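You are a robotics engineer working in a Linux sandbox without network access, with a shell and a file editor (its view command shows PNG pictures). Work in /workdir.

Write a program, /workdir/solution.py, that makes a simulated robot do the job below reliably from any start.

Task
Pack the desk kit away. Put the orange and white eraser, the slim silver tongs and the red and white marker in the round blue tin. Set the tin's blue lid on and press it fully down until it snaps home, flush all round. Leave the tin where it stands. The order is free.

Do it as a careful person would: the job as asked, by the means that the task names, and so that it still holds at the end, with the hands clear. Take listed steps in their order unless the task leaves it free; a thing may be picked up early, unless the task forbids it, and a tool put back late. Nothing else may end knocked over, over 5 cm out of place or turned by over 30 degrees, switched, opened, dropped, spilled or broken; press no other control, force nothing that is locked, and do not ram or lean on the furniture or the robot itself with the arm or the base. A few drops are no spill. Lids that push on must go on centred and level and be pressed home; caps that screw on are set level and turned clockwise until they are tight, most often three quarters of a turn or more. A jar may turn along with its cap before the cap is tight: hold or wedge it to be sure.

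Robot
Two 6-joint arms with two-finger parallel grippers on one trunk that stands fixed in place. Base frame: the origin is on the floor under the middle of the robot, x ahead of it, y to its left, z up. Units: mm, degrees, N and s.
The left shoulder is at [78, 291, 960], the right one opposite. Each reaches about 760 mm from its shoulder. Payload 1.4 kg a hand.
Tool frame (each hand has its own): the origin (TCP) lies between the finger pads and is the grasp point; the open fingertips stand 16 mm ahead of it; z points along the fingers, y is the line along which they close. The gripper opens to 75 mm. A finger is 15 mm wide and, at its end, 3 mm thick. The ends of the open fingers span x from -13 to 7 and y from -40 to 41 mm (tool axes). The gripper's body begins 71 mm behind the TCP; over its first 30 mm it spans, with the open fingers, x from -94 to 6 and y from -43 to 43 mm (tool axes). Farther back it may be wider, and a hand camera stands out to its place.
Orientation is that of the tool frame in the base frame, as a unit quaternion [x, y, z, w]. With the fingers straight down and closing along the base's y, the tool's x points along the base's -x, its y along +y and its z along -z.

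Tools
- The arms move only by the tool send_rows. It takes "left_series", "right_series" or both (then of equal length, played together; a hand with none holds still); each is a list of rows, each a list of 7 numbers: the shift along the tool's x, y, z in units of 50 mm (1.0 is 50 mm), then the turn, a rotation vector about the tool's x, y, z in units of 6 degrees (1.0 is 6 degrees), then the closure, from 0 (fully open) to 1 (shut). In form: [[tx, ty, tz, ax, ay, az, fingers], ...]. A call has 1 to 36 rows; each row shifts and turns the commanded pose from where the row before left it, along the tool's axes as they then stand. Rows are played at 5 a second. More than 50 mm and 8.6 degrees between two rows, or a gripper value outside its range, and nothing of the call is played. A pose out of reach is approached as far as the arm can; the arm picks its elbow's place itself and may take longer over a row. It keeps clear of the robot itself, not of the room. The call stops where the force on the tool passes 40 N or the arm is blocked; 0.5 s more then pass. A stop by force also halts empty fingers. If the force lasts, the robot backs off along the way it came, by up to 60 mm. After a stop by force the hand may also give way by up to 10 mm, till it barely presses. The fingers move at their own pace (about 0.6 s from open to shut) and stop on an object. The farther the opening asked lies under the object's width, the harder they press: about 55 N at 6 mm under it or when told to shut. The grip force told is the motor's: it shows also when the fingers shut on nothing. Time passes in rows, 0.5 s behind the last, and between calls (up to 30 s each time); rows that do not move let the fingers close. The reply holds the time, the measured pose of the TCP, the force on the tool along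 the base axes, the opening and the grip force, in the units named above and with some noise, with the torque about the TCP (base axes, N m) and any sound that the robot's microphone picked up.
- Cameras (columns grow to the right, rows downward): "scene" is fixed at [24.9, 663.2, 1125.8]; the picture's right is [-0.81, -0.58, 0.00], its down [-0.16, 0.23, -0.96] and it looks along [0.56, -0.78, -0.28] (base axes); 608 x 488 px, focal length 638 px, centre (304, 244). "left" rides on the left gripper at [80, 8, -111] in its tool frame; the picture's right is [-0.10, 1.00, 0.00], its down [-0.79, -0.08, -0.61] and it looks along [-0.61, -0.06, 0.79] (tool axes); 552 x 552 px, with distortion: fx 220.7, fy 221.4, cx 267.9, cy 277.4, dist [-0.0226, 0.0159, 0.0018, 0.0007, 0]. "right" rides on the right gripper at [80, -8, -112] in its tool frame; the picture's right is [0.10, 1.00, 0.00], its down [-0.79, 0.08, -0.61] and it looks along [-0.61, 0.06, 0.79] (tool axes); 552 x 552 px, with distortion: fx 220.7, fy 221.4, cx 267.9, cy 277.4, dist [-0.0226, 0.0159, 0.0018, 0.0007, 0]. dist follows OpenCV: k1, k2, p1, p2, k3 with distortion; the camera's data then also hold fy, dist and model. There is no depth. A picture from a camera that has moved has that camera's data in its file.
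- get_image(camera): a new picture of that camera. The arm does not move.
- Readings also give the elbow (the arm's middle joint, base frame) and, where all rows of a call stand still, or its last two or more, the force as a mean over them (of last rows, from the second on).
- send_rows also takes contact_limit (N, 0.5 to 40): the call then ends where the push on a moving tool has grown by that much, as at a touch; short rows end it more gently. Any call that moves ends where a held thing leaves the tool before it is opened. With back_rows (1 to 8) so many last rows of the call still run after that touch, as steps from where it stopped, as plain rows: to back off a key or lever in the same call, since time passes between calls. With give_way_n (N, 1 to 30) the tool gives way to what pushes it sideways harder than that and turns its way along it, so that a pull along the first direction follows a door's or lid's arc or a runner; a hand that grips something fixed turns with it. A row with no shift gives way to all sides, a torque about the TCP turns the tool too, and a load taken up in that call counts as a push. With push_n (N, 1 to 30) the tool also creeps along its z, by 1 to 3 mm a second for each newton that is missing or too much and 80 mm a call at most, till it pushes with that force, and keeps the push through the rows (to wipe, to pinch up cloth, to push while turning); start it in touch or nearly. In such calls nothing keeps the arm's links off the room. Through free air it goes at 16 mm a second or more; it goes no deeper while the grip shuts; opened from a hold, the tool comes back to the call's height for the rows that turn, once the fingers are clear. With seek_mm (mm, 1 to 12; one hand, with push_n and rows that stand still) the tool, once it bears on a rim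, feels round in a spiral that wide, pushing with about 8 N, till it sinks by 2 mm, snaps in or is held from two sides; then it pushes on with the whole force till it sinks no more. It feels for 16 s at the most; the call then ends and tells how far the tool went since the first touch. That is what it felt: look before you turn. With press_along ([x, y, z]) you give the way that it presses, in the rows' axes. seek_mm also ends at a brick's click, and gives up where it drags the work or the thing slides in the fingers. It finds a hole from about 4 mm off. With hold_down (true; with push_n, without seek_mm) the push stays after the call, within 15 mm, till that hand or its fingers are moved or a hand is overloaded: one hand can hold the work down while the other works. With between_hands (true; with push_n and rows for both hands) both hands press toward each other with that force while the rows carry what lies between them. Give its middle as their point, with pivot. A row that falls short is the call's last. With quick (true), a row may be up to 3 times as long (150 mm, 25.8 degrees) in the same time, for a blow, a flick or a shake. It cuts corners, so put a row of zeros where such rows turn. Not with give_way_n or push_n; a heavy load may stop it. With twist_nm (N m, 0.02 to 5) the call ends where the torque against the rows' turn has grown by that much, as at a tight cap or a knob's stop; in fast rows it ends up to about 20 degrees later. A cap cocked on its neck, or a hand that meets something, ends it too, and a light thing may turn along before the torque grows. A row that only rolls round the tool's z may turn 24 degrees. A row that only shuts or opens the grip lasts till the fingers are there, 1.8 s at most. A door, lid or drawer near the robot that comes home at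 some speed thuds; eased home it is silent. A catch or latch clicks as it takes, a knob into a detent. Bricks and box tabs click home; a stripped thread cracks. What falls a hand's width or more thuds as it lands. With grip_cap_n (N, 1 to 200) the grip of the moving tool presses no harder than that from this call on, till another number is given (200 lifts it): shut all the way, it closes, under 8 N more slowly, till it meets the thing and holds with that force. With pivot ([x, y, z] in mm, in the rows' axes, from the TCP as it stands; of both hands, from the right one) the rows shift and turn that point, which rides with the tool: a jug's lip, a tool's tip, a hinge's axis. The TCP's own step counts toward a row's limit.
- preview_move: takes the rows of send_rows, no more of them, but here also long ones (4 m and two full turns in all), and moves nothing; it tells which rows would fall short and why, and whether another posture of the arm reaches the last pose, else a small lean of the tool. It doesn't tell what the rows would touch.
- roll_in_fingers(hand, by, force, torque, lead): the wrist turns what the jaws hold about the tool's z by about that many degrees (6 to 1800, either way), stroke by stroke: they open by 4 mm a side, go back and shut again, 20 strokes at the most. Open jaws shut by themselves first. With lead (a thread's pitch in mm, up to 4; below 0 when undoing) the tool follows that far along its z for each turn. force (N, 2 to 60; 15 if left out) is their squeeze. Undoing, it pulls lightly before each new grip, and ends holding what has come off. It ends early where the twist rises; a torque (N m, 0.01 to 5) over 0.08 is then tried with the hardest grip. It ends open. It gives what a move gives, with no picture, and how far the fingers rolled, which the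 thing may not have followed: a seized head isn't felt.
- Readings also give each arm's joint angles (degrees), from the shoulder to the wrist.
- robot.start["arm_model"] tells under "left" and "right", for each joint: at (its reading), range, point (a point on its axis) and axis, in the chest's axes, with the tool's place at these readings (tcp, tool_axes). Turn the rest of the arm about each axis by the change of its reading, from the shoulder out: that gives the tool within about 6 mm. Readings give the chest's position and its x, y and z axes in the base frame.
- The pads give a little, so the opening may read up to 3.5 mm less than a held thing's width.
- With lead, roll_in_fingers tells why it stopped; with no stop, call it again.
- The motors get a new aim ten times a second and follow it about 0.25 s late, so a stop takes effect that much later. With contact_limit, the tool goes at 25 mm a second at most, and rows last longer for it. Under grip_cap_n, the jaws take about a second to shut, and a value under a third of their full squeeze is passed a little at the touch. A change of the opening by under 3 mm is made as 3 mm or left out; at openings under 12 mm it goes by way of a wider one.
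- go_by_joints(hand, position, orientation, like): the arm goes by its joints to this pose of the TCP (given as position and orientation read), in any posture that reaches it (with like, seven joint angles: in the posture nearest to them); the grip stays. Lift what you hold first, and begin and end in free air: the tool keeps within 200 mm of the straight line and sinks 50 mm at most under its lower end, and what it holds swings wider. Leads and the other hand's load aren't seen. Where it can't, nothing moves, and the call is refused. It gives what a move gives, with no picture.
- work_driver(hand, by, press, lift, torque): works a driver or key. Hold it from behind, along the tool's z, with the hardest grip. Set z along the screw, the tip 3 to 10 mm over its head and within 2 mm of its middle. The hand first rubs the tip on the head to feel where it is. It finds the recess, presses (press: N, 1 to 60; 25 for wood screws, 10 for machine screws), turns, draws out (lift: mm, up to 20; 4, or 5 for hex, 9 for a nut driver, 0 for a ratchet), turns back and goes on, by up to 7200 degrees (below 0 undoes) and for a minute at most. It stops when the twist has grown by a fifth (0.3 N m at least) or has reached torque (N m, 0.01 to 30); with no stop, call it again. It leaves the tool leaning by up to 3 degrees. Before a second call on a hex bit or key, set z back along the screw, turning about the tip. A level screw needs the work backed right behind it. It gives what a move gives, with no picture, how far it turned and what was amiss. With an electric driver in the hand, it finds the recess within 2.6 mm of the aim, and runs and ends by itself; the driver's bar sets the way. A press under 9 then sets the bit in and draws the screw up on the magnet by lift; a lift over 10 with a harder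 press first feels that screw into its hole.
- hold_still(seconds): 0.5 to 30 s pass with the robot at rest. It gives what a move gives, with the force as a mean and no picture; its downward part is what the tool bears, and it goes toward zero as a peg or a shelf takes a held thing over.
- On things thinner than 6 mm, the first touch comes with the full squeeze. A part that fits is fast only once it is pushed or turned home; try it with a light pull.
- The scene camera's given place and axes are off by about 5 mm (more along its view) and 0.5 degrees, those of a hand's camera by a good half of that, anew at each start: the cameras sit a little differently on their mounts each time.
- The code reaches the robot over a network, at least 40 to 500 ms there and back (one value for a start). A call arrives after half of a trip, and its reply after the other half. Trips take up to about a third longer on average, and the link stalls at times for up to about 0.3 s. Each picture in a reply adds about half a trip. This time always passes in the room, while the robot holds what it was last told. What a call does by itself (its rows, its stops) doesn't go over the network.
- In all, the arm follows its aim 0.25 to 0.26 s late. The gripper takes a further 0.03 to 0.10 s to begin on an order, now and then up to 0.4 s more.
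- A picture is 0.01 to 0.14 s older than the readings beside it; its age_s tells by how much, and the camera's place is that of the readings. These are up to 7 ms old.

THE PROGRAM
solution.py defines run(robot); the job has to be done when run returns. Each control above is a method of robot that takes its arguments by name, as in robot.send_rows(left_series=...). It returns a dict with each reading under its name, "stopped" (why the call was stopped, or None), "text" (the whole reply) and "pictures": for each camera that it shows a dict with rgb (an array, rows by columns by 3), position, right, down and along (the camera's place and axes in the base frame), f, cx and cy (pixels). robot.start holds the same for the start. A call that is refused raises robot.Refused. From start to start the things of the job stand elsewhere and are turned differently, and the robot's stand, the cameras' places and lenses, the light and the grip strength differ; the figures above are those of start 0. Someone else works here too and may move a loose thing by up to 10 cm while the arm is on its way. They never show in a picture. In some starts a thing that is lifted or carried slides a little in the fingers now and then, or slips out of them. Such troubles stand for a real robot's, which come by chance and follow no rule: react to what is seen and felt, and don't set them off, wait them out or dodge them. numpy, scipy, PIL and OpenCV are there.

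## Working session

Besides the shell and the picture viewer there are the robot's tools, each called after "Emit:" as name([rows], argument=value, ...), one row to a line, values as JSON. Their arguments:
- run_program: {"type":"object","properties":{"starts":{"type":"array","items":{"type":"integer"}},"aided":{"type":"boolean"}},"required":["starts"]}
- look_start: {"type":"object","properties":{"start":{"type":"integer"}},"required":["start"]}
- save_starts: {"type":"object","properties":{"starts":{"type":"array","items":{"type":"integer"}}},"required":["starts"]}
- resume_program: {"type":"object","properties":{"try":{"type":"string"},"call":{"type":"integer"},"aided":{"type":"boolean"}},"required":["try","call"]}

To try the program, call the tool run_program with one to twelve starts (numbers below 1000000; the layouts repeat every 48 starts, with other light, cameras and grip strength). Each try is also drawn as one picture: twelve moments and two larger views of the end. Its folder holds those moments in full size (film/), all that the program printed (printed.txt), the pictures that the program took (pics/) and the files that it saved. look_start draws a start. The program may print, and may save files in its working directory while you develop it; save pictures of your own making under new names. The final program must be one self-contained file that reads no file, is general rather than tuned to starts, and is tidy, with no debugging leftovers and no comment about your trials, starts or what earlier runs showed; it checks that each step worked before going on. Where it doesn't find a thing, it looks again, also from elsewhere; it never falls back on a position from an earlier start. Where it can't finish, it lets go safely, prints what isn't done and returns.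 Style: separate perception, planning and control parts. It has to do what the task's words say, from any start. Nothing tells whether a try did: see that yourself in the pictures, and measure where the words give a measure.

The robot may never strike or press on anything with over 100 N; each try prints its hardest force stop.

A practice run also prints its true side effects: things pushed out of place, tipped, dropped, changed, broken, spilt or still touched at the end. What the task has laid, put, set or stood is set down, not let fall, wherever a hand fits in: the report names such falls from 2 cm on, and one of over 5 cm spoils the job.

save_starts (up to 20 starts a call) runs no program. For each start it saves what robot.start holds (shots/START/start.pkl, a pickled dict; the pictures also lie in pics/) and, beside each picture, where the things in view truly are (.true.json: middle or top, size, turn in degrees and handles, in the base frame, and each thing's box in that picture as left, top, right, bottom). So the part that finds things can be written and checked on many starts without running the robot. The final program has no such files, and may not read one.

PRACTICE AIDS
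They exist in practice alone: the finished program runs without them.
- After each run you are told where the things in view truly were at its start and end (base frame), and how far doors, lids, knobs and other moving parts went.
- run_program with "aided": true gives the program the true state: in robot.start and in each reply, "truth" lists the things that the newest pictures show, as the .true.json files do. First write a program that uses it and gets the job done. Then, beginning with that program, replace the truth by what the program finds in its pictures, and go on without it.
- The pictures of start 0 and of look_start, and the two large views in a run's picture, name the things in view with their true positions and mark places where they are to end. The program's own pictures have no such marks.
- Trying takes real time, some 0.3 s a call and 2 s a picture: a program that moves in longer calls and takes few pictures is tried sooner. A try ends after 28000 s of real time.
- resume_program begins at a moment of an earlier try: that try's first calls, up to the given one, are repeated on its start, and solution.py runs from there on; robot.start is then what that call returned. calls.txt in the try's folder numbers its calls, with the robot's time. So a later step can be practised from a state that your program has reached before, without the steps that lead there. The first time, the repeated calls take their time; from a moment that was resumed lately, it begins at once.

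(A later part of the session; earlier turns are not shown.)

```bash
cd /workdir; wc runs/036_start288/printed.txt; ls -la --time-style=full-iso runs/036_start288 runs/036_start290 | head -30; cat src/c_things.py
```

```text
0 0 0 runs/036_start288/printed.txt
runs/036_start288:
total 1196
drwxr-xr-x   4 agent agent    4096 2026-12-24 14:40:45.292823487 +0000 .
drwxr-xr-x 176 agent agent    4096 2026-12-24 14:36:37.704834606 +0000 ..
-rw-r--r--   1 agent agent    1326 1970-01-01 00:00:00.000000000 +0000 calls.txt
drwxr-xr-x   2 agent agent    4096 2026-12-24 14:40:44.812823509 +0000 film
-rw-r--r--   1 agent agent 1095682 1970-01-01 00:00:00.000000000 +0000 film.png
-rw-r--r--   1 agent agent    3680 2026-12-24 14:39:58.244825600 +0000 log.txt
drwxr-xr-x   2 agent agent    4096 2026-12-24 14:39:39.421172244 +0000 pics
-rw-r--r--   1 agent agent       0 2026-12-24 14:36:32.960834819 +0000 printed.txt
-rw-r--r--   1 agent agent   98968 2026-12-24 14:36:32.625530143 +0000 solution.py

runs/036_start290:
total 51408
drwxr-xr-x   4 agent agent     4096 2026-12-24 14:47:39.768804874 +0000 .
drwxr-xr-x 176 agent agent     4096 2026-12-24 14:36:37.704834606 +0000 ..
-rw-r--r--   1 agent agent     5251 1970-01-01 00:00:00.000000000 +0000 calls.txt
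drwxr-xr-x   2 agent agent     4096 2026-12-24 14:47:39.692804877 +0000 film
-rw-r--r--   1 agent agent  1216259 1970-01-01 00:00:00.000000000 +0000 film.png
-rw-r--r--   1 agent agent 51273254 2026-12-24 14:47:14.120806026 +0000 log.pkl
-rw-r--r--   1 agent agent    12408 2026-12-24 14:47:14.084806027 +0000 log.txt
drwxr-xr-x   2 agent agent     4096 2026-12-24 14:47:04.521199226 +0000 pics
-rw-r--r--   1 agent agent       10 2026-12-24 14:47:14.084806027 +0000 printed.txt
-rw-r--r--   1 agent agent    98968 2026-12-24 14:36:01.912836214 +0000 solution.py


def ramp(value, low, high):
    return np.clip((value - low) / (high - low), 0, 1)


def seen_mean(values, unseen=0.):
    """The mean along the last axis of the values that are not NaN."""
    count = np.isfinite(values).sum(-1)
    return np.where(count > 0, np.nansum(values, -1) / np.maximum(count, 1), unseen)


def redness(levels):
    red, green, blue = np.moveaxis(levels, -1, 0)
    return ramp(red - green - 1.2 * np.abs(green - blue), .1, .45)


def orangeness(levels):
    red, green, blue = np.moveaxis(levels, -1, 0)
    return ramp(np.minimum(red - green, 1.6 * (green - blue)), .06, .25)


def whiteness(levels):
    return ramp(np.ptp(levels, axis=-1), .4, .15) * ramp(levels.mean(-1), 3.7, 4.3)


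def box_section(x, half_width, bottom, top):
    return [(x, -half_width, bottom), (x, half_width, bottom), (x, half_width, top), (x, -half_width, top)]


def round_section(x, radius, count=16):
    return np.roll(circle(x * UP, radius, count), 1, axis=1)


@dataclass(eq=False)
class Kind:
    """One of the things to be packed. It lies along its own x."""
    name: str
    size: tuple
    sections: np.ndarray                # its outline at each end and wherever its colour changes
    colours: tuple                      # a colour's test and the stretch along x that has to pass it
    most_roll: float                    # how far the line of the fingers may slope when they take it
    most_skew: float                    # how far the closing fingers can turn it without riding over it
    easy_offset: float                  # how far from its middle it may well be held

    @property
    def rolls(self):
        return self.sections.shape[1] > 4

    @property
    def slim(self):
        return self.size[1] < 20

    @property
    def points(self):
        length, width, height = np.array(self.size) / 2
        section = grid([-width, 0., width], [-height, height])
        if self.rolls:
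            section = height * heading(np.arange(0., 360., 45.))[:, :2]
        return np.array([(x, y, z) for x in np.linspace(-length, length, int(length / 5) + 1) for y, z in section])


ERASER = Kind('eraser', (62., 22., 12.), np.array([box_section(x, 11, -6, 6) for x in (-31, 9, 31)], float),
              ((orangeness, -28, 5), (whiteness, 13, 28)), 14., 25., 16.)
MARKER = Kind('marker', (135., 19., 18.), np.array([round_section(x, 9) for x in (-67.5, -62, 20, 67.5)]),
              ((redness, 24, 64), (whiteness, -56, 16)), 20., 25., 42.)
TONGS = Kind('tongs', (120., 11., 7.), np.array([box_section(-60, 4.5, -3.5, 7), box_section(60, 4, -3.5, -.5)]),
             (), 7., 11., 30.)
KINDS = ERASER, TONGS, MARKER           # the one that rolls goes on top
# The lid, about its own z from the middle of its lower edge.
LID_SECTIONS = np.array([circle(height * UP, radius, 48) for radius, height in ((LID_RADIUS, 0), (100.5, 14))])
KNOB_HEIGHT = 28.
LID_DEPTH = 14.                         # of its lower edge under the rim, once it is home


@dataclass
class Thing:
    """Where such a thing lies."""
    kind: Kind
    centre: np.ndarray
    yaw: float

    @property
    def pose(self):
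        return frame(turn(UP * self.yaw), self.centre)

    def matches(self, other):
        return norm(other.centre - self.centre) < 9 and abs((other.yaw - self.yaw + 90) % 180 - 90) < 7


def level_poses(centres, yaws):
    return frame(turn(np.asarray(yaws)[..., None] * UP), centres)


def behind_tin(camera, rim, points):
    """Which points the tin hides or holds."""
    start = (points - rim)[..., :2]
    rise = np.clip((rim[2] - points[..., 2:]) / np.maximum(camera.place[2] - points[..., 2:], 1), 0, 1)
    way = rise * (camera.place - points)[..., :2]
    nearest = start + way * np.clip(-dot(start, way) / (dot(way, way) + 1e-9), 0, 1)[..., None]
    return (norm(nearest) < TIN_RADIUS + 1) & (points[..., 2] < rim[2])


def table_colours(camera, rim, points):
    return np.where(behind_tin(camera, rim, points)[..., None], np.nan, camera.sample(camera.project(points)))


def likeness(camera, rim, kind, poses):
    """For each pose: how much (0 to 1) the picture shows such a thing there, and what share of it is in view."""
    half = kind.size[0] / 2
    x = np.linspace(5 - half, half - 5, 9)
    first, last = kind.sections[[0, -1]]
    sections = first + (last - first) * ((x + half) / (2 * half))[:, None, None]
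    eye = unit(carry(inverse(poses), camera.place[None])[:, 0])
    across = unit(np.cross([1., 0., 0.], eye))
    extents = np.einsum('skc,nc->nsk', sections, across)
    spine = np.c_[x, 0 * x, sections[..., 2].max(1) - kind.size[2] / 4]
    inner = [spine + side * kind.size[1] / 5 * across[:, None] * [1, 1, 0] for side in (1, -1)]
    outer = [spine * [1, 0, 0] + across[:, None] * offsets[..., None] for offsets in (extents.max(2) + 4, extents.min(2) - 4)]
    beyond = half + (5 + kind.size[2] / 2 * np.abs(eye[:, 0])) / norm(eye[:, 1:])
    probes = np.concatenate([*inner, *outer, beyond[:, None, None] * [[-1, 0, 0], [1, 0, 0]]], 1)
    levels = table_colours(camera, rim, carry(poses, probes))
    on, beside = (levels[:, first:first + 18].reshape(-1, 2, 9, 3) for first in (0, 18))
    if kind.colours:
        terms = [seen_mean(test(on[:, :, (x > low) & (x < high)])) for test, low, high in kind.colours]
        terms += [.25 + .75 * seen_mean(ramp(norm(on - beside), .1, .6))]
    else:
        terms = [seen_mean(ramp((on - beside).mean(-1), .03, .25)), seen_mean(ramp(on[..., 0] - on[..., 2], .4, .2)) ** 2]
    ends = np.nan_to_num(ramp(norm(on[:, :, [0, -1]].mean(1) - levels[:, 36:]), .08, .45), nan=.5)
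    return np.prod(terms + [.45 + .55 * ends], (0, 2)), np.isfinite(on + beside).mean((1, 2, 3))


def likely_poses(camera, rim, kind, around, reach):
    """Poses worth trying: those with the thing's coloured or shiny part on a spot that stands out."""
    steps = span(reach, 2.5)
    spots = around + grid(steps, steps, [0.])
    levels = table_colours(camera, rim, spots)
    cue, middle = levels.mean(-1), 0.
    if kind.colours:
        test, low, high = kind.colours[0]
        cue, middle = test(levels), (low + high) / 2
    cue = np.nan_to_num(cue, nan=9.).reshape(len(steps), -1).astype(np.float32)
    size = int(kind.size[1] / 1.25) | 1
    cue = np.where(cue < 9, cv2.morphologyEx(cue, cv2.MORPH_TOPHAT, np.ones((size, size), np.uint8)), 0)
    cue = cv2.GaussianBlur(cue, (0, 0), kind.size[1] / 12)
    cue = (cue * (cue >= cv2.dilate(cue, np.ones((3, 1), np.uint8)))
           * (cue >= .9 * cv2.dilate(cue, np.ones((1, 3), np.uint8)))).ravel()
    spots = spots[np.argsort(-cue)[:min(500, (cue > .05).sum())]]
    return level_poses(spots[:, None], np.arange(0., 360., 6.)).reshape(-1, 4, 4) @ frame(origin=[-middle, 0, 0])


def best_nearby(score, pose, reach, rounds=4):
    """The best-scoring pose within these shifts along, and turns about, this pose's axes, and its score."""
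    def poses(choices):
        return pose @ frame(turn(choices[:, 3:]), choices[:, :3])

    choice, cost = best_choice(lambda choices: -score(poses(choices)), np.outer(reach, [-1, 1]), rounds, 150)
    return poses(choice[None])[0], -cost


def visible_edges(camera, sections, pose):
    """Points, in a convex body's axes, on those of its edges that face the camera, and the edges' directions."""
    eye = carry(inverse(pose), camera.place[None])[0]
    following = np.roll(sections, -1, 1)
    facing = dot(np.cross((following - sections)[:-1], np.diff(sections, axis=0)), eye - sections[:-1]) > 0
    axis, count = (sections[-1] - sections[0]).mean(0), sections.shape[1]
    faces = np.vstack([[axis @ (sections[0, 0] - eye) > 0] * count, facing, [axis @ (eye - sections[-1, 0]) > 0] * count])
    rings = faces[:-1] | faces[1:]
    lengthwise = (np.logical_or if count == 4 else np.logical_xor)(facing, np.roll(facing, 1, 1))
    starts = np.vstack([sections[rings], sections[:-1][lengthwise]])
    return edge_points(camera, pose, starts, np.vstack([following[rings], sections[1:][lengthwise]]))


def edge_points(camera, pose, starts, ends):
    """Points a few pixels apart on straight edges given in a body's axes, and the edges' directions."""
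    pixels = norm(camera.project(carry(pose, ends)) - camera.project(carry(pose, starts)))
    counts = np.clip(np.ceil(pixels / 5), 1, 30).astype(int)
    parts = np.concatenate([(np.arange(count) + .5) / count for count in counts])
    ways = np.repeat(ends - starts, counts, 0)
    return np.repeat(starts, counts, 0) + parts[:, None] * ways, unit(ways)


def edge_contrast(camera, poses, points, ways, gap=1.3):
    """0 to 1 for each pose and edge point: how much the picture differs to the edge's two sides."""
    here = camera.project(carry(poses, points))
    across = gap * unit(camera.project(carry(poses, points + ways)) - here + 1e-9)[..., ::-1] * [1, -1]
    step = norm(camera.sample(here + across) - camera.sample(here - across))
    return step / (step + .35)


def fit_edges(cameras, rim, sections, pose, reach):
    """The pose within `reach` of this one at which a body's edges stand out best, and how well (0 to 1)."""
    def shown_edges(camera):
        points, ways = visible_edges(camera, sections, pose)
        shown = ~behind_tin(camera, rim, carry(pose, points))
        return points[shown], ways[shown]

    def contrast(poses):
        return seen_mean(np.hstack([edge_contrast(camera, poses, *edge, gap) for camera, edge in zip(cameras, edges)]))

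    for gap, share in ((2.5, 1.), (1.3, .3)):
        edges = [shown_edges(camera) for camera in cameras]
        pose, score = best_nearby(contrast, pose, share * np.array(reach), 2 * np.count_nonzero(reach) - 2)
    return pose, score


def search_thing(cameras, desk, kind, around, reach):
    """Where within `reach` such a thing lies on the table, and how sure (0 to 1) the pictures are of it."""
    around = np.r_[around[:2], desk.table + kind.size[2] / 2]
    candidates = []
    for camera in cameras:
        poses = likely_poses(camera, desk.rim, kind, around, reach)
        if len(poses):
            scores = np.prod(likeness(camera, desk.rim, kind, poses), 0)
            for _ in range(2):
                best = poses[scores.argmax()]
                if scores.max() > .15 and all(norm((best - other)[:3, 3]) > 12 for other in candidates):
                    candidates.append(best)
                scores[norm((poses - best)[:, :3, 3]) < 60] = 0
    if not candidates:
        return None, 0.
    sureness, camera, pose = max((weigh(cameras, desk.rim, kind, pose) for pose in candidates), key=lambda w: w[0])
    return fit_thing(camera, desk.rim, kind, pose)[0], sureness


def fit_thing(camera, rim, kind, pose):
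    """The thing lying near this pose whose edges stand out best, and how well (0 to 1)."""
    ways_round = [pose, pose @ frame(turn(180 * UP))][:1 if kind.colours else 2]
    pose, contrast = max((fit_edges([camera], rim, kind.sections, pose, (14, 8, 0, 0, 0, 9)) for pose in ways_round),
                         key=lambda fit: fit[1])
    return Thing(kind, pose[:3, 3], bearing(pose[:3, 0])), contrast


def recheck(camera, desk, thing):
    """The thing as a picture from close by shows it, or None unless it lies about where it did."""
    found, sureness = search_thing([camera], desk, thing.kind, thing.centre, 100)
    guesses = [thing, found] if sureness > .3 else [thing]
    fits = [fit_thing(camera, desk.rim, thing.kind, guess.pose) for guess in guesses]
    note('recheck', sureness, *[(round(c, 2), t.centre[:2] - thing.centre[:2], round(t.yaw - thing.yaw, 1)) for t, c in fits])
    seen, contrast = max(fits, key=lambda fit: fit[1])
    seen.yaw = thing.yaw + (seen.yaw - thing.yaw + 90) % 180 - 90
    return seen if contrast + .3 * sureness > .55 and thing.matches(seen) else None


def weigh(cameras, rim, kind, candidate):
    """How well the pictures together bear out a thing near this pose, the best of them, and the pose in it."""
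    scores, weights, poses = [], [], []
    for camera in cameras:
        pose, _ = best_nearby(lambda p: np.prod(likeness(camera, rim, kind, p), 0), candidate,
                              (10 if kind.colours else 30, 7, 0, 0, 0, 7), 2)
        score, share = likeness(camera, rim, kind, pose[None])
        sight = camera.place - pose[:3, 3]
        scores.append(score[0])
        weights.append(share[0] ** 2 * ramp(sight[2] / dot(sight, sight), 1 / 2000, 1 / 500))
        poses.append(pose)
    votes = np.multiply(scores, weights)
    return votes.sum() / (sum(weights) + .3), cameras[votes.argmax()], poses[votes.argmax()]


def tin_contents(camera, rim):
    """The log colour levels of what shows through the tin's mouth, as a map with 1.5 mm between points."""
    steps = span(90, 1.5)
    spots = rim + grid(steps, steps, [-40.])
    pixels = camera.project(spots)
    through = np.maximum(norm((camera.on_level(pixels, rim[2]) - rim)), norm((spots - rim)[:, :2])) < 92
    return np.where(through[:, None], camera.sample(pixels), np.nan).reshape(len(steps), -1, 3).astype(np.float32)


def shows_in_tin(kind, before, now):
    """Whether a map of the tin has more of the thing's colour or, for bare steel, a gleam or shade that is new."""
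    def area(shown):
        return cv2.morphologyEx(shown.astype(np.uint8), cv2.MORPH_OPEN, np.ones((2, 2), np.uint8)).sum() * 1.5 ** 2

    if kind.colours:
        test = kind.colours[0][0]
        note('   areas', area(test(before) > .6), area(test(now) > .6))
        return area(test(now) > .6) > area(test(before) > .6) + 40
    grey, near = now.mean(2) - seen_mean((now - before).ravel()), np.ones((5, 5), np.uint8)
    brightest, darkest = (cv2.dilate(np.nan_to_num(sign * before.mean(2), nan=9.), near) * sign for sign in (1, -1))
    note('   areas', area((grey > brightest + .2) | (grey < darkest - .2)))
    return area((grey > brightest + .2) | (grey < darkest - .2)) > 200


def lid_poses(desk, around, reach):
    """The ways the lid may lie near a place: home, across the rim, flat on the table, or leaning on the tin."""
    steps = span(reach, max(7., reach / 36))
    away = (around - desk.rim) * [1, 1, 0] + grid(steps, steps, [0.]) + 1e-6
    distance = norm(away)

    def poses(where, tilt, height):
        tilt, height = (np.broadcast_to(value, where.shape)[where, None] for value in (tilt, height))
        return frame(turn(np.degrees(tilt) * np.cross(UP, unit(away[where]))), desk.rim + away[where] + height * UP)

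    across = np.arctan2(LID_DEPTH - 1, TIN_RADIUS - distance / 2)
    ways = [frame(origin=desk.rim - LID_DEPTH * UP)[None],
            poses(distance < TIN_RADIUS + 10, across, -np.sin(across) * distance / 2),
            poses(distance > TIN_RADIUS + LID_RADIUS - 10, 0., -TIN_HEIGHT)]
    for tilt in np.radians(np.arange(8., 60., 7.)):
        foot = distance + LID_RADIUS * np.cos(tilt) - TIN_RADIUS
        gap = foot - min(TIN_HEIGHT / np.tan(tilt), 2 * LID_RADIUS * np.cos(tilt))
        ways.append(poses((gap > -45) & (gap < 12) & (distance > 70), tilt, LID_RADIUS * np.sin(tilt) - TIN_HEIGHT))
    return np.concatenate(ways)


def on_tin_wall(camera, rim, points):
    """Which points show in front of the tin's outer wall."""
    rays = points - camera.place
    rays = rays / np.minimum(rays[..., 2:], -1e-6)
    top, foot = ((camera.place + rays * (height - camera.place[2]) - rim)[..., :2] for height in (rim[2], rim[2] - TIN_HEIGHT))
    way = foot - top
    nearest = top + way * np.clip(-dot(top, way) / (dot(way, way) + 1e-9), 0, 1)[..., None]
    return (norm(nearest) < TIN_RADIUS + 4) & (norm(top) > TIN_RADIUS - 4)


def search_lid(cameras, desk, poses):
    """The best of these poses for the middle of the lid's lower edge, and how sure the pictures are of it."""
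    inner, outer = (np.vstack([circle(0., radius, 20) for radius in radii]) for radii in ((75., 92.), (114., 128.)))
    votes, weights = 0., .3
    for camera in cameras:
        facing = carry(inverse(poses), camera.place[None]) @ outer.T > 0
        on = carry(poses, inner + LID_DEPTH * UP)
        off = carry(poses, outer) + np.where(facing, 0., 17.).transpose(0, 2, 1) * poses[:, None, :3, 2]
        levels, beside = table_colours(camera, desk.rim, on), table_colours(camera, desk.rim, off)
        blue, beside = (ramp(colours[..., 2] - colours[..., 0], .2, .5) for colours in (levels, beside))
        blue = np.maximum(blue, ramp(levels.min(-1), 5., 5.3) * (seen_mean(blue)[:, None] > .2))    # glare
        weights = weights + np.isfinite(blue + beside).mean(1)
        votes = votes + (np.nansum((1.5 * blue - .5) * ~on_tin_wall(camera, desk.rim, on), 1)
                         - np.nansum(beside * ~on_tin_wall(camera, desk.rim, off), 1)) / len(inner)
    return poses[(votes / weights).argmax()], (votes / weights).max()


def fit_lid(cameras, desk, lid):
    """The lid's pose near this one by its edges, however it leans."""
    return fit_edges(cameras, desk.rim, LID_SECTIONS, lid, (14, 14, 14, 9, 9, 0))[0]


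def recheck_lid(camera, desk, lid):
    """The lid's pose as a picture from close by shows it, or None unless it lies about where it did."""
    found, _ = search_lid([camera], desk, lid @ frame(origin=grid(span(100, 5.), span(100, 5.), [0.])))
    seen, contrast = max((fit_edges([camera], desk.rim, LID_SECTIONS, guess, (16, 16, 0, 0, 0, 0)) for guess in (lid, found)),
                         key=lambda fit: fit[1])
    note('recheck lid', contrast, (found - lid)[:3, 3], (seen - lid)[:3, 3])
    return seen if contrast > .34 and norm((seen - lid)[:3, 3]) < 12 else None


# The hole punch that lives in the tin, in its own axes from the middle of the rim: its plate,
# and the outline of its head and lever, which rise along y.
PUNCH_PLATE = -37.5, 77.5, 52.5, -69.
PUNCH_ENDS = -35., 75.
PUNCH_OUTLINE = np.array([[-44, -44], [-33, -43], [0, -22], [20, -12], [47, -5]], float).T


def punch_yaw(cameras, rim):
    """Which way the punch's x points, by the edges of its lever."""
    sides = np.array([np.c_[np.full(5, x), PUNCH_OUTLINE.T] for x in PUNCH_ENDS])
    starts = np.vstack([*sides[:, :-1], sides[0, [0, 1, -1]]])
    ends = np.vstack([*sides[:, 1:], sides[1, [0, 1, -1]]])
    poses = level_poses(rim, np.arange(0., 360., 1.5))
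    scores = sum(seen_mean(edge_contrast(camera, poses, *edge_points(camera, poses[0], starts, ends), 2.))
                 for camera in cameras)
    return bearing(poses[scores.argmax(), :3, 0])
```

```bash
cd /workdir; cat src/a_geometry.py src/b_tin.py
```

```text
"""Packs the eraser, the tongs and the marker into the blue tin and presses its lid home.

Units are mm, degrees, N and s. Poses are 4 x 4 matrices in the base frame.
The file has five parts: geometry, perception, planning, control and the job itself.
"""
import copy
from contextlib import suppress
from dataclasses import dataclass, replace
from functools import lru_cache

import cv2
import numpy as np
from scipy.ndimage import map_coordinates
from scipy.optimize import least_squares, minimize
from scipy.spatial.transform import Rotation

# ======================================================================================
# Geometry: frames, cameras and the arm
# ======================================================================================

UP = np.array([0., 0., 1.])
TIN_RADIUS, TIN_HEIGHT = 98., 85.
RIM_RADIUS = 97.8                       # of the bright line along the tin's top edge
LID_RADIUS = 101.
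CAMERA_IN_TOOL = np.array([80., 0., -111.])


def norm(v):
    return np.linalg.norm(v, axis=-1)


def unit(v):
    return np.asarray(v, float) / norm(v)[..., None]


def dot(a, b):
    return np.sum(a * b, axis=-1)


def heading(degrees):
    """The level unit vector at this angle from the base's x."""
    a = np.radians(degrees)
    return np.stack([np.cos(a), np.sin(a), np.zeros_like(a)], -1)


def bearing(v):
    return np.degrees(np.arctan2(v[..., 1], v[..., 0]))


def turn(rotation_vector):
    return Rotation.from_rotvec(np.radians(rotation_vector)).as_matrix()


def frame(axes=np.eye(3), origin=(0., 0., 0.)):
    axes, origin = np.asarray(axes, float), np.asarray(origin, float)
    pose = np.zeros(np.broadcast_shapes(axes.shape[:-2], origin.shape[:-1]) + (4, 4))
    pose[..., :3, :3], pose[..., :3, 3], pose[..., 3, 3] = axes, origin, 1
    return pose


def inverse(pose):
    axes = np.swapaxes(pose[..., :3, :3], -1, -2)
    return frame(axes, -(axes @ pose[..., :3, 3:])[..., 0])


def carry(pose, points):
    """Points given in a frame (or in each of many), as seen from outside it."""
    return points @ np.swapaxes(pose[..., :3, :3], -1, -2) + pose[..., None, :3, 3]


def shifted(pose, by):
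    return frame(pose[..., :3, :3], pose[..., :3, 3] + by)


def difference(a, b):
    """The shift and the turn that lead from pose a to pose b, in a's axes."""
    step = inverse(a) @ b
    return step[:3, 3], np.degrees(Rotation.from_matrix(step[:3, :3]).as_rotvec())


def line(a, b, step=8.):
    """Poses along the straight way from a to b, without a."""
    shift, rotation = difference(a, b)
    count = int(max(norm(shift) / step, norm(rotation) / 4)) + 1
    t = np.arange(1, count + 1)[:, None] / count
    return a @ frame(turn(t * rotation), t * shift)


def hand_axes(azimuth, tilt, spin=0.):
    """Tool axes with the fingers leaning from straight down toward `azimuth` by `tilt`."""
    azimuth, tilt, spin = np.broadcast_arrays(azimuth, tilt, spin)
    lean = turn(heading(azimuth - 90.) * tilt[..., None])
    return lean @ turn(UP * (azimuth + spin)[..., None]) @ np.diag([-1., 1., -1.])


def circle(centre, radius, count):
    return centre + radius * heading(np.arange(count) * 360. / count)


class Camera:
    """A picture together with the lens and the pose that it was taken from."""

    def __init__(self, picture):
        self.rgb = np.asarray(picture['rgb'])
        axes = np.array([picture['right'], picture['down'], picture['along']]).T
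        self.pose = frame(Rotation.from_matrix(axes).as_matrix(), picture['position'])
        self.focal = np.array([picture['f'], picture.get('fy', picture['f'])], float)
        self.middle = np.array([picture['cx'], picture['cy']], float) - .5
        self.dist = np.array(picture.get('dist', np.zeros(5)), float)
        self.levels = None

    @property
    def place(self):
        return self.pose[:3, 3]

    def at(self, pose):
        other = copy.copy(self)
        other.pose = pose
        return other

    def nudged(self, change):
        """The same picture from a pose shifted by change[:3] and turned by change[3:]."""
        return self.at(frame(turn(change[3:]) @ self.pose[:3, :3], self.place + change[:3]))

    def project(self, points):
        local = (points - self.place) @ self.pose[:3, :3]
        depth = np.maximum(local[..., 2], 1e-3)
        x, y = local[..., 0] / depth, local[..., 1] / depth
        r2 = x * x + y * y
        k1, k2, p1, p2, k3 = self.dist
        k = 1 + r2 * (k1 + r2 * (k2 + r2 * k3))
        bent = np.stack([x * k + 2 * p1 * x * y + p2 * (r2 + 2 * x * x),
                         y * k + 2 * p2 * x * y + p1 * (r2 + 2 * y * y)], -1)
        return np.where(r2[..., None] < 4, bent * self.focal + self.middle, -1e3)

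    def rays(self, pixels):
        flat = ((np.asarray(pixels, float) - self.middle) / self.focal).reshape(-1, 1, 2)
        flat = cv2.undistortPoints(flat, np.eye(3), self.dist).reshape(-1, 2)
        return unit(np.c_[flat, np.ones(len(flat))] @ self.pose[:3, :3].T)

    def on_level(self, pixels, height):
        rays = self.rays(pixels)
        return self.place + rays * ((height - self.place[2]) / rays[:, 2])[:, None]

    def inside(self, pixels, border=1):
        size = np.array(self.rgb.shape[1::-1])
        return np.all((pixels >= border) & (pixels <= size - 1 - border), axis=-1)

    def pick(self, image, points, outside=0.):
        """The image's values at the pixels nearest to where these points show."""
        pixels = self.project(points)
        seen = self.inside(pixels, 0)
        at = np.rint(pixels * seen[..., None]).astype(int)
        return np.where(seen, image[at[..., 1], at[..., 0]], outside)

    def sample(self, pixels):
        """The log colour levels at these pixels; NaN where the picture shows nothing of the room."""
        at = np.moveaxis(pixels, -1, 0)[::-1]
        return np.stack([map_coordinates(level, at, order=1, cval=np.nan) for level in self.levels], -1)


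class Arm:
    """One arm's kinematics, and what lies between its readings and its true pose."""

    OFFSET, UPPER, FORE, WRIST, HAND, SIDE = 20., 264., 252.2, 74., 166.3, 44.
    STRAIGHT = 13.8                     # the elbow's reading with the arm stretched
    PLAY = np.array([.08, .05, 0., 0., 0., 0.])     # how far each link trails its motor
    STIFFNESS = np.array([80., 80., 80., 10., 10., 10.])    # N m per radian
    # The usual size of each error and its spread: the six joint zeros, shift and lean of the
    # shoulder, shift and turn of the camera on its mount, and its lens's distortion.
    USUAL = np.r_[0, 0, -.4, .6, 0, 0, 0, 0, 0, .45, -.2, -1.2, 0, -.3, 0, .2, 0, -.004]
    SPREAD = np.r_[.5, .3, .5, 2.5, 2.5, 3, 14, 9, 4, .25, .2, .7, .5, .5, .2, .2, .2, .0025]

    def __init__(self, start, side):
        model = start['arm_model'][side]
        self.sign = 1. if side == 'left' else -1.
        self.limits = np.array(model['range'], float)[[0, 1, 3, 4, 5, 6]]
        self.base = np.array(start['chest position']) + [60., 300. * self.sign, 0.]
        self.errors = self.USUAL
        self.mount_shift = np.zeros(3)
        self.berth = 0.                 # how much wider of the robot's body it has turned out to need

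    def links(self, q):
        """Shoulder, elbow, both wrist joints and the tool's pose at these joint angles."""
        q = np.asarray(q, float)
        out, left = heading(-self.sign * q[..., 0]), heading(90 - self.sign * q[..., 0])

        def lean(degrees):
            a = np.radians(degrees)[..., None]
            return np.sin(a) * out + np.cos(a) * UP

        pitch = q[..., 1] + q[..., 2] + q[..., 3]
        shoulder = self.base + self.OFFSET * out
        elbow = shoulder + self.UPPER * lean(q[..., 1])
        wrist = elbow + self.FORE * lean(q[..., 1] + q[..., 2] - self.STRAIGHT)
        knuckle = wrist + self.WRIST * lean(pitch)
        swing = np.radians(self.sign * (q[..., 4] - 90))[..., None]
        roll = np.radians(-self.sign * q[..., 5])[..., None]
        z = np.cos(swing) * lean(pitch) + np.sin(swing) * left
        x = np.cos(roll) * lean(pitch + 90) + np.sin(roll) * np.cross(z, lean(pitch + 90))
        tool = frame(np.stack([x, np.cross(z, x), z], -1), knuckle + self.HAND * z + self.SIDE * x)
        return shoulder, elbow, wrist, knuckle, tool

    def tool(self, q):
        return self.links(q)[-1]

    def joints(self, pose):
        """Joint angles for a tool pose; the arm is stretched where that is out of reach."""
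        x, y, z, tcp = np.moveaxis(pose[..., :3, :], -1, 0)
        knuckle = tcp - self.HAND * z - self.SIDE * x - self.base
        azimuth = bearing(knuckle)
        out, left = heading(azimuth), heading(azimuth + 90)
        dip = np.arctan2(-z[..., 2], dot(z, out))
        far = dot(knuckle, out) - self.OFFSET - self.WRIST * np.cos(dip)
        high = knuckle[..., 2] + self.WRIST * np.sin(dip)
        a, b = self.UPPER, self.FORE
        bend = np.arccos(np.clip((far ** 2 + high ** 2 - a * a - b * b) / (2 * a * b), -1, 1))
        q2 = np.degrees(np.arctan2(far, high) - np.arctan2(b * np.sin(bend), a + b * np.cos(bend)))
        q3 = np.degrees(bend) + self.STRAIGHT
        normal = -np.sin(dip)[..., None] * out - np.cos(dip)[..., None] * UP
        swing = np.degrees(np.arcsin(np.clip(dot(z, left), -1, 1)))
        roll = np.degrees(np.arctan2(dot(normal, y), dot(normal, x)))
        return np.stack([-self.sign * azimuth, q2, q3, np.degrees(dip) + 90 - q2 - q3,
                         90 + self.sign * swing, self.sign * roll], -1)

    def _slip(self, q, play, errors):
        """How far each link truly stands from its motor's reading."""
        shoulder, elbow, wrist, _, tool = self.links(q)
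        hand = carry(tool, np.array([[-40., 0., -90.]]))[..., 0, :]
        out = heading(-self.sign * q[..., 0])
        slip = errors[:6] - self.PLAY * play + np.zeros_like(q)
        slip[..., 1] += .00031 * dot(out, 1.2 * elbow + wrist + .8 * hand - 3 * shoulder)     # sag
        slip[..., 3] += .0038 * dot(out, hand - wrist)
        return slip

    def _stand(self, errors):
        lean = turn([self.sign * errors[9], errors[10], 0.])
        return frame(lean, self.base + errors[6:9] - lean @ self.base)

    def true_tool(self, q, play=0., errors=None):
        """Where the tool truly is when the motors read q; `play` is each joint's last direction."""
        errors = self.errors if errors is None else errors
        return self._stand(errors) @ self.tool(q + self._slip(q, play, errors))

    def true_camera(self, camera, q, play, mount, errors=None):
        errors = self.errors if errors is None else errors
        seat = frame(turn(errors[14:17]) @ mount[:3, :3], mount[:3, 3] + self.mount_shift + errors[11:14])
        camera = camera.at(self.true_tool(q, play, errors) @ seat)
        camera.dist = camera.dist + [errors[17], 0, 0, 0, 0]
        return camera

    def readings_for(self, pose, play=0.):
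        """What the motors have to read for the tool to be truly at this pose."""
        q = self.joints(inverse(self._stand(self.errors)) @ pose)
        return q - self._slip(q, play, self.errors)

    def reaches(self, pose, bend=16.):
        """Whether the pose can be taken with the elbow still bent by so much."""
        q = self.readings_for(pose)
        within = np.all((q > self.limits[:, 0] + 4) & (q < self.limits[:, 1] - 4), axis=-1)
        return within & (q[..., 2] > self.STRAIGHT + bend)

    def yielding(self, q):
        """How far each joint gives under one newton that pulls the tool down."""
        sinking = self.tool(q)[2, 3] - self.tool(q + .01 * np.eye(6))[:, 2, 3]
        return np.degrees(sinking / np.radians(.01) / 1000 / self.STIFFNESS)

    def azimuth(self, point):
        return bearing(point - self.base)


# ======================================================================================
# Perception
# ======================================================================================

def develop(picture):
    """A Camera with the colour cast taken out. A hand's camera has the grey gripper to go by."""
    camera = Camera(picture)
    rgb = camera.rgb.astype(np.float32)
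    sample = rgb[380:, 215:325] if 'dist' in picture else rgb
    sample = cv2.blur(sample, (5, 5))[::3, ::3].reshape(-1, 3)
    usable = (sample.max(1) < 245) & (sample.min(1) > 12)
    if usable.sum() > 50:
        tints = sample[usable] / sample[usable].mean(1, keepdims=True)
        coolness = tints[:, 2] - tints[:, 0]
        low, high = np.percentile(coolness, (55, 85))
        rgb = rgb / tints[(coolness >= low) & (coolness <= high)].mean(0)
    camera.rgb = rgb
    camera.levels = np.log(cv2.GaussianBlur(rgb, (0, 0), .8) + 12).transpose(2, 0, 1).copy()
    return camera


def blank_hand(camera, mount, opening):
    """Blanks what a hand's picture shows of the hand itself, and its corners, where the lens is not true."""
    points = hand_points(opening)
    fingers = points[:, 2] > -70
    wrist = grid([-94., 6.], [-45., 45.], [-71., -125.])
    rows, columns = np.indices(camera.rgb.shape[:2])
    blank = (np.hypot(columns - camera.middle[0], rows - camera.middle[1]) > 1.4 * camera.focal[0]).astype(np.uint8)
    for part in (points[fingers & (points[:, 1] > 0)], points[fingers & (points[:, 1] < 0)], wrist):
        pixels = camera.at(mount).project(part)
        cv2.fillConvexPoly(blank, cv2.convexHull(pixels[pixels[:, 0] > -1e3].astype(np.int32)), 1)
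    camera.levels[:, cv2.dilate(blank, np.ones((7, 7), np.uint8)) > 0] = np.nan


def blueness(rgb):
    """0 to 1: how clearly each pixel has the blue of the tin and its lid."""
    smooth = cv2.GaussianBlur(rgb, (0, 0), .7)
    red, blue = smooth[..., 0], smooth[..., 2]
    return np.clip(((blue - red) / (blue + red + 20) - .15) / .12, 0, 1)


def log_grey(rgb):
    return np.log(cv2.GaussianBlur(rgb.mean(2), (0, 0), .6) + 10)


def thin_lines(rgb):
    """0 to 1: nearness to a thin bright line."""
    grey = log_grey(rgb)
    ridge = grey - cv2.morphologyEx(grey, cv2.MORPH_OPEN, np.ones((5, 5), np.uint8))
    return cv2.GaussianBlur(cv2.dilate(np.clip(ridge / .2, 0, 1), np.ones((3, 3), np.uint8)), (0, 0), 1.5)


def colour_edges(rgb):
    levels = np.log(cv2.GaussianBlur(rgb, (0, 0), .6) + 10)
    return np.sqrt((cv2.Sobel(levels, -1, 1, 0) ** 2 + cv2.Sobel(levels, -1, 0, 1) ** 2).mean(2))


def grid(*axes):
    return np.stack(np.meshgrid(*axes, indexing='ij'), -1).reshape(-1, len(axes))


def span(half, step):
    return step * np.arange(-round(half / step), round(half / step) + 1)


def search_tin(camera):
    """Roughly the middle of the open tin's rim, from one picture; None if nothing is blue."""
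    blue, lines = blueness(camera.rgb), thin_lines(camera.rgb)

    def score(rims):
        toward = bearing(camera.place - rims)[:, None]
        wide = np.degrees(np.arccos(np.clip(TIN_RADIUS / norm((camera.place - rims)[:, :2]), 0, 1)))[:, None]
        front = heading(toward + wide * np.linspace(-.85, .85, 13))
        sides = heading(toward + wide * np.array([-1., 1.]))
        around = heading(toward + np.arange(0., 360., 15.))

        def mean(image, ways, radius, depths):
            return np.mean([camera.pick(image, rims[:, None] + radius * ways - d * UP).mean(1) for d in depths], 0)

        wall = mean(blue, front, TIN_RADIUS, (7, 20, 40, 65, 78)) + .5 * mean(blue, sides, 92, (15, 40, 70))
        beside = mean(blue, sides, 106, (15, 40, 70)) + mean(blue, front, 103, (92,))
        mouth = mean(blue, around, 82, (0,)) + mean(blue, front, 95, (-4,))
        return (wall - .5 * beside - .6 * mouth + .4 * mean(lines, around, RIM_RADIUS, (0,))) / 1.9

    rims = grid(np.arange(200., 900., 14), np.arange(-600., 600., 14), np.arange(700., 925., 14))
    rims = rims[camera.pick(blue, rims - 45 * UP) + camera.pick(blue, rims - 70 * UP) > 0]
    if not len(rims):
        return None
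    best = rims[np.argsort(-score(rims))[:6]]
    for step in (5., 2.):
        rims = (best[:, None] + grid(*[span(3 * step, step)] * 3)).reshape(-1, 3)
        best = rims[np.argsort(-score(rims))[:2]]
    return best[0]


def ring_misfit(camera, pixels, centre, radius):
    """How many pixels these picture points lie off a level circle."""
    out = camera.on_level(pixels, centre[2]) - centre
    out = unit(out)
    nearest = camera.project(centre + radius * out)
    along = unit(camera.project(centre + radius * out + np.cross(UP, out)) - nearest + 1e-9)
    gap = pixels - nearest
    return gap[:, 0] * along[:, 1] - gap[:, 1] * along[:, 0]


def crossing_profiles(camera, image, ring, half):
    """The image's profiles across a closed curve: the pixels, the values and which are in view."""
    curve = camera.project(ring)
    along = unit(np.roll(curve, -1, 0) - np.roll(curve, 1, 0) + 1e-9)
    pixels = curve[:, None] + along[:, None, ::-1] * [1, -1] * span(half, .5)[:, None]
    values = map_coordinates(image, [pixels[..., 1], pixels[..., 0]], order=1, mode='nearest')
    return pixels, values, camera.inside(pixels, 3)


def strongest_peaks(pixels, response, least, keep):
    """The places of each profile's highest peaks, to a fraction of a pixel."""
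    before, here, after = response[:, :-2], response[:, 1:-1], response[:, 2:]
    height = np.where((here > before) & (here >= after) & (here > least), here, 0)
    rows = np.repeat(np.arange(len(height)), keep)
    columns = np.argsort(-height, axis=1)[:, :keep].ravel()
    found = height[rows, columns] > 0
    at = rows[found], columns[found]
    part = .5 * (before[at] - after[at]) / (before[at] - 2 * here[at] + after[at])
    return pixels[:, 1:-1][at] + part[:, None] * (pixels[:, 2:][at] - pixels[:, 1:-1][at])


def aim_at_rim(camera, rim, doubt):
    """The turn (up to `doubt` degrees) and advance of the camera that bring the tin where it shows."""
    blue, lines = blueness(camera.rgb), thin_lines(camera.rgb)
    wall = np.vstack([circle(rim - depth * UP, TIN_RADIUS, 40) for depth in (8, 25, 50, 75)])
    wall = wall[dot((wall - rim)[:, :2], (camera.place - wall)[:, :2]) > 0]
    points = np.vstack([circle(rim, RIM_RADIUS, 90), circle(rim, 90., 40), wall]) - camera.place
    view = unit(rim - camera.place)
    side = unit(np.cross(view, [.01, 0., 1.]))
    turns = grid(span(doubt, .5), span(doubt, .5)) @ np.array([side, np.cross(view, side)])
    best = -np.inf, None
    for advance in span(2.5 * doubt, 7.):
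        seen = (points - advance * view) @ turn(turns) + camera.place
        colour = camera.pick(blue, seen[:, 90:])
        scores = (camera.pick(lines, seen[:, :90]).mean(1) - .7 * colour[:, :40].mean(1)
                  + .7 * colour[:, 40:].sum(1) / max(len(wall), 40))
        if scores.max() > best[0]:
            best = scores.max(), np.r_[advance * view, turns[scores.argmax()]]
    return best[1]


def trace_rim(camera, rim, doubt):
    """The pixels of the rim's bright line and the camera that fits them, or None if too few show."""
    grey, change = log_grey(camera.rgb), aim_at_rim(camera, rim, doubt)
    for half, slack in ((10, 2.), (7, 1.), (4, .5)):
        pixels, values, seen = crossing_profiles(camera.nudged(change), grey, circle(rim, RIM_RADIUS, 240), half + 2.5)
        ridge = np.minimum(values[:, 5:-5] - values[:, :-10], values[:, 5:-5] - values[:, 10:]) * seen[:, 5:-5]
        found = strongest_peaks(pixels[:, 5:-5], ridge, .05, 2)
        if len(found) < 60:
            return None
        change = least_squares(
            lambda c: np.r_[ring_misfit(camera.nudged(c), found, rim, RIM_RADIUS), c * [.03, .03, .03, .1, .1, 1]],
            change, loss='cauchy', f_scale=slack).x
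    fitted = camera.nudged(change)
    found = found[np.abs(ring_misfit(fitted, found, rim, RIM_RADIUS)) < .8]
    sectors = np.unique(bearing(fitted.on_level(found, rim[2]) - rim) // 15) if len(found) else []
    return (found, fitted) if len(found) >= 110 and len(sectors) >= 16 else None


def rim_in(camera, rim, degrees):
    """Where, within so many degrees, a camera whose pose is known shows the rim now; None if too little of it shows."""
    traced = trace_rim(camera, rim, degrees)
    if traced:
        shift = least_squares(lambda s: ring_misfit(camera, traced[0], rim + [*s, 0], RIM_RADIUS), np.zeros(2)).x
        return rim + [*shift, 0]
    return None


def mount_shift(views):
    """How far a hand's camera sits from its given place, by where the open fingers show."""
    edges = np.sqrt(np.median([colour_edges(view.camera.rgb) for view in views], 0))
    strokes = [((5, 42.2, 12), (5, 45.3, -7), 12), ((5, 47.4, -13), (5, 60.8, -45), 18),
               ((5, 62.7, -53), (5, 62.7, -58), 4), ((-10, 37.6, 12), (-40, 39.8, -18), 12),
               ((5, 40.7, 18), (5, 40.7, 18), 3)]
    outline = np.vstack([np.linspace(*stroke) for stroke in strokes])
    outline = np.vstack([outline, outline * [1, -1, 1]])
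    camera = views[0].camera.at(views[0].mount)
    shifts = grid(span(12, 1.), span(7, 1.), span(12, 1.))
    rough, fine = (cv2.GaussianBlur(edges, (0, 0), blur) for blur in (1.2, .6))
    first = shifts[camera.pick(rough, outline - shifts[:, None]).mean(1).argmax()]
    return minimize(lambda shift: -map_coordinates(fine, camera.project(outline - shift).T[::-1], order=1).mean(),
                    first, method='Nelder-Mead',
                    options=dict(initial_simplex=first + .7 * np.eye(4, 3), xatol=.02, fatol=1e-5)).x


@dataclass
class View:
    """A hand's picture with the state of the arm that took it."""
    camera: Camera
    arm: Arm
    q: np.ndarray
    play: np.ndarray
    mount: np.ndarray

    def placed(self, errors=None):
        return self.arm.true_camera(self.camera, self.q, self.play, self.mount, errors)


def calibrate(arm, sightings, rim, doubt):
    """Fits the arm's errors, and the rim's place within `doubt`, to pairs of a view and its rim pixels.

    Returns that place and each pair's misfit.
    """
    def unpack(scaled):
        return rim + doubt * scaled[:3], RIM_RADIUS + .45 * scaled[3], arm.USUAL + arm.SPREAD * scaled[4:]

    def misfits(scaled):
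        centre, radius, errors = unpack(scaled)
        return [ring_misfit(view.placed(errors), pixels[::3], centre, radius) for view, pixels in sightings]

    def residuals(scaled):
        return np.concatenate([scaled] + [m / np.sqrt(len(m)) / .12 for m in misfits(scaled)])

    first = np.r_[np.zeros(4), (arm.errors - arm.USUAL) / arm.SPREAD]
    scaled = least_squares(residuals, first, method='lm', xtol=1e-4, ftol=1e-4).x
    centre, _, arm.errors = unpack(scaled)
    return centre, np.array([np.sqrt(np.mean(m ** 2)) for m in misfits(scaled)])
```

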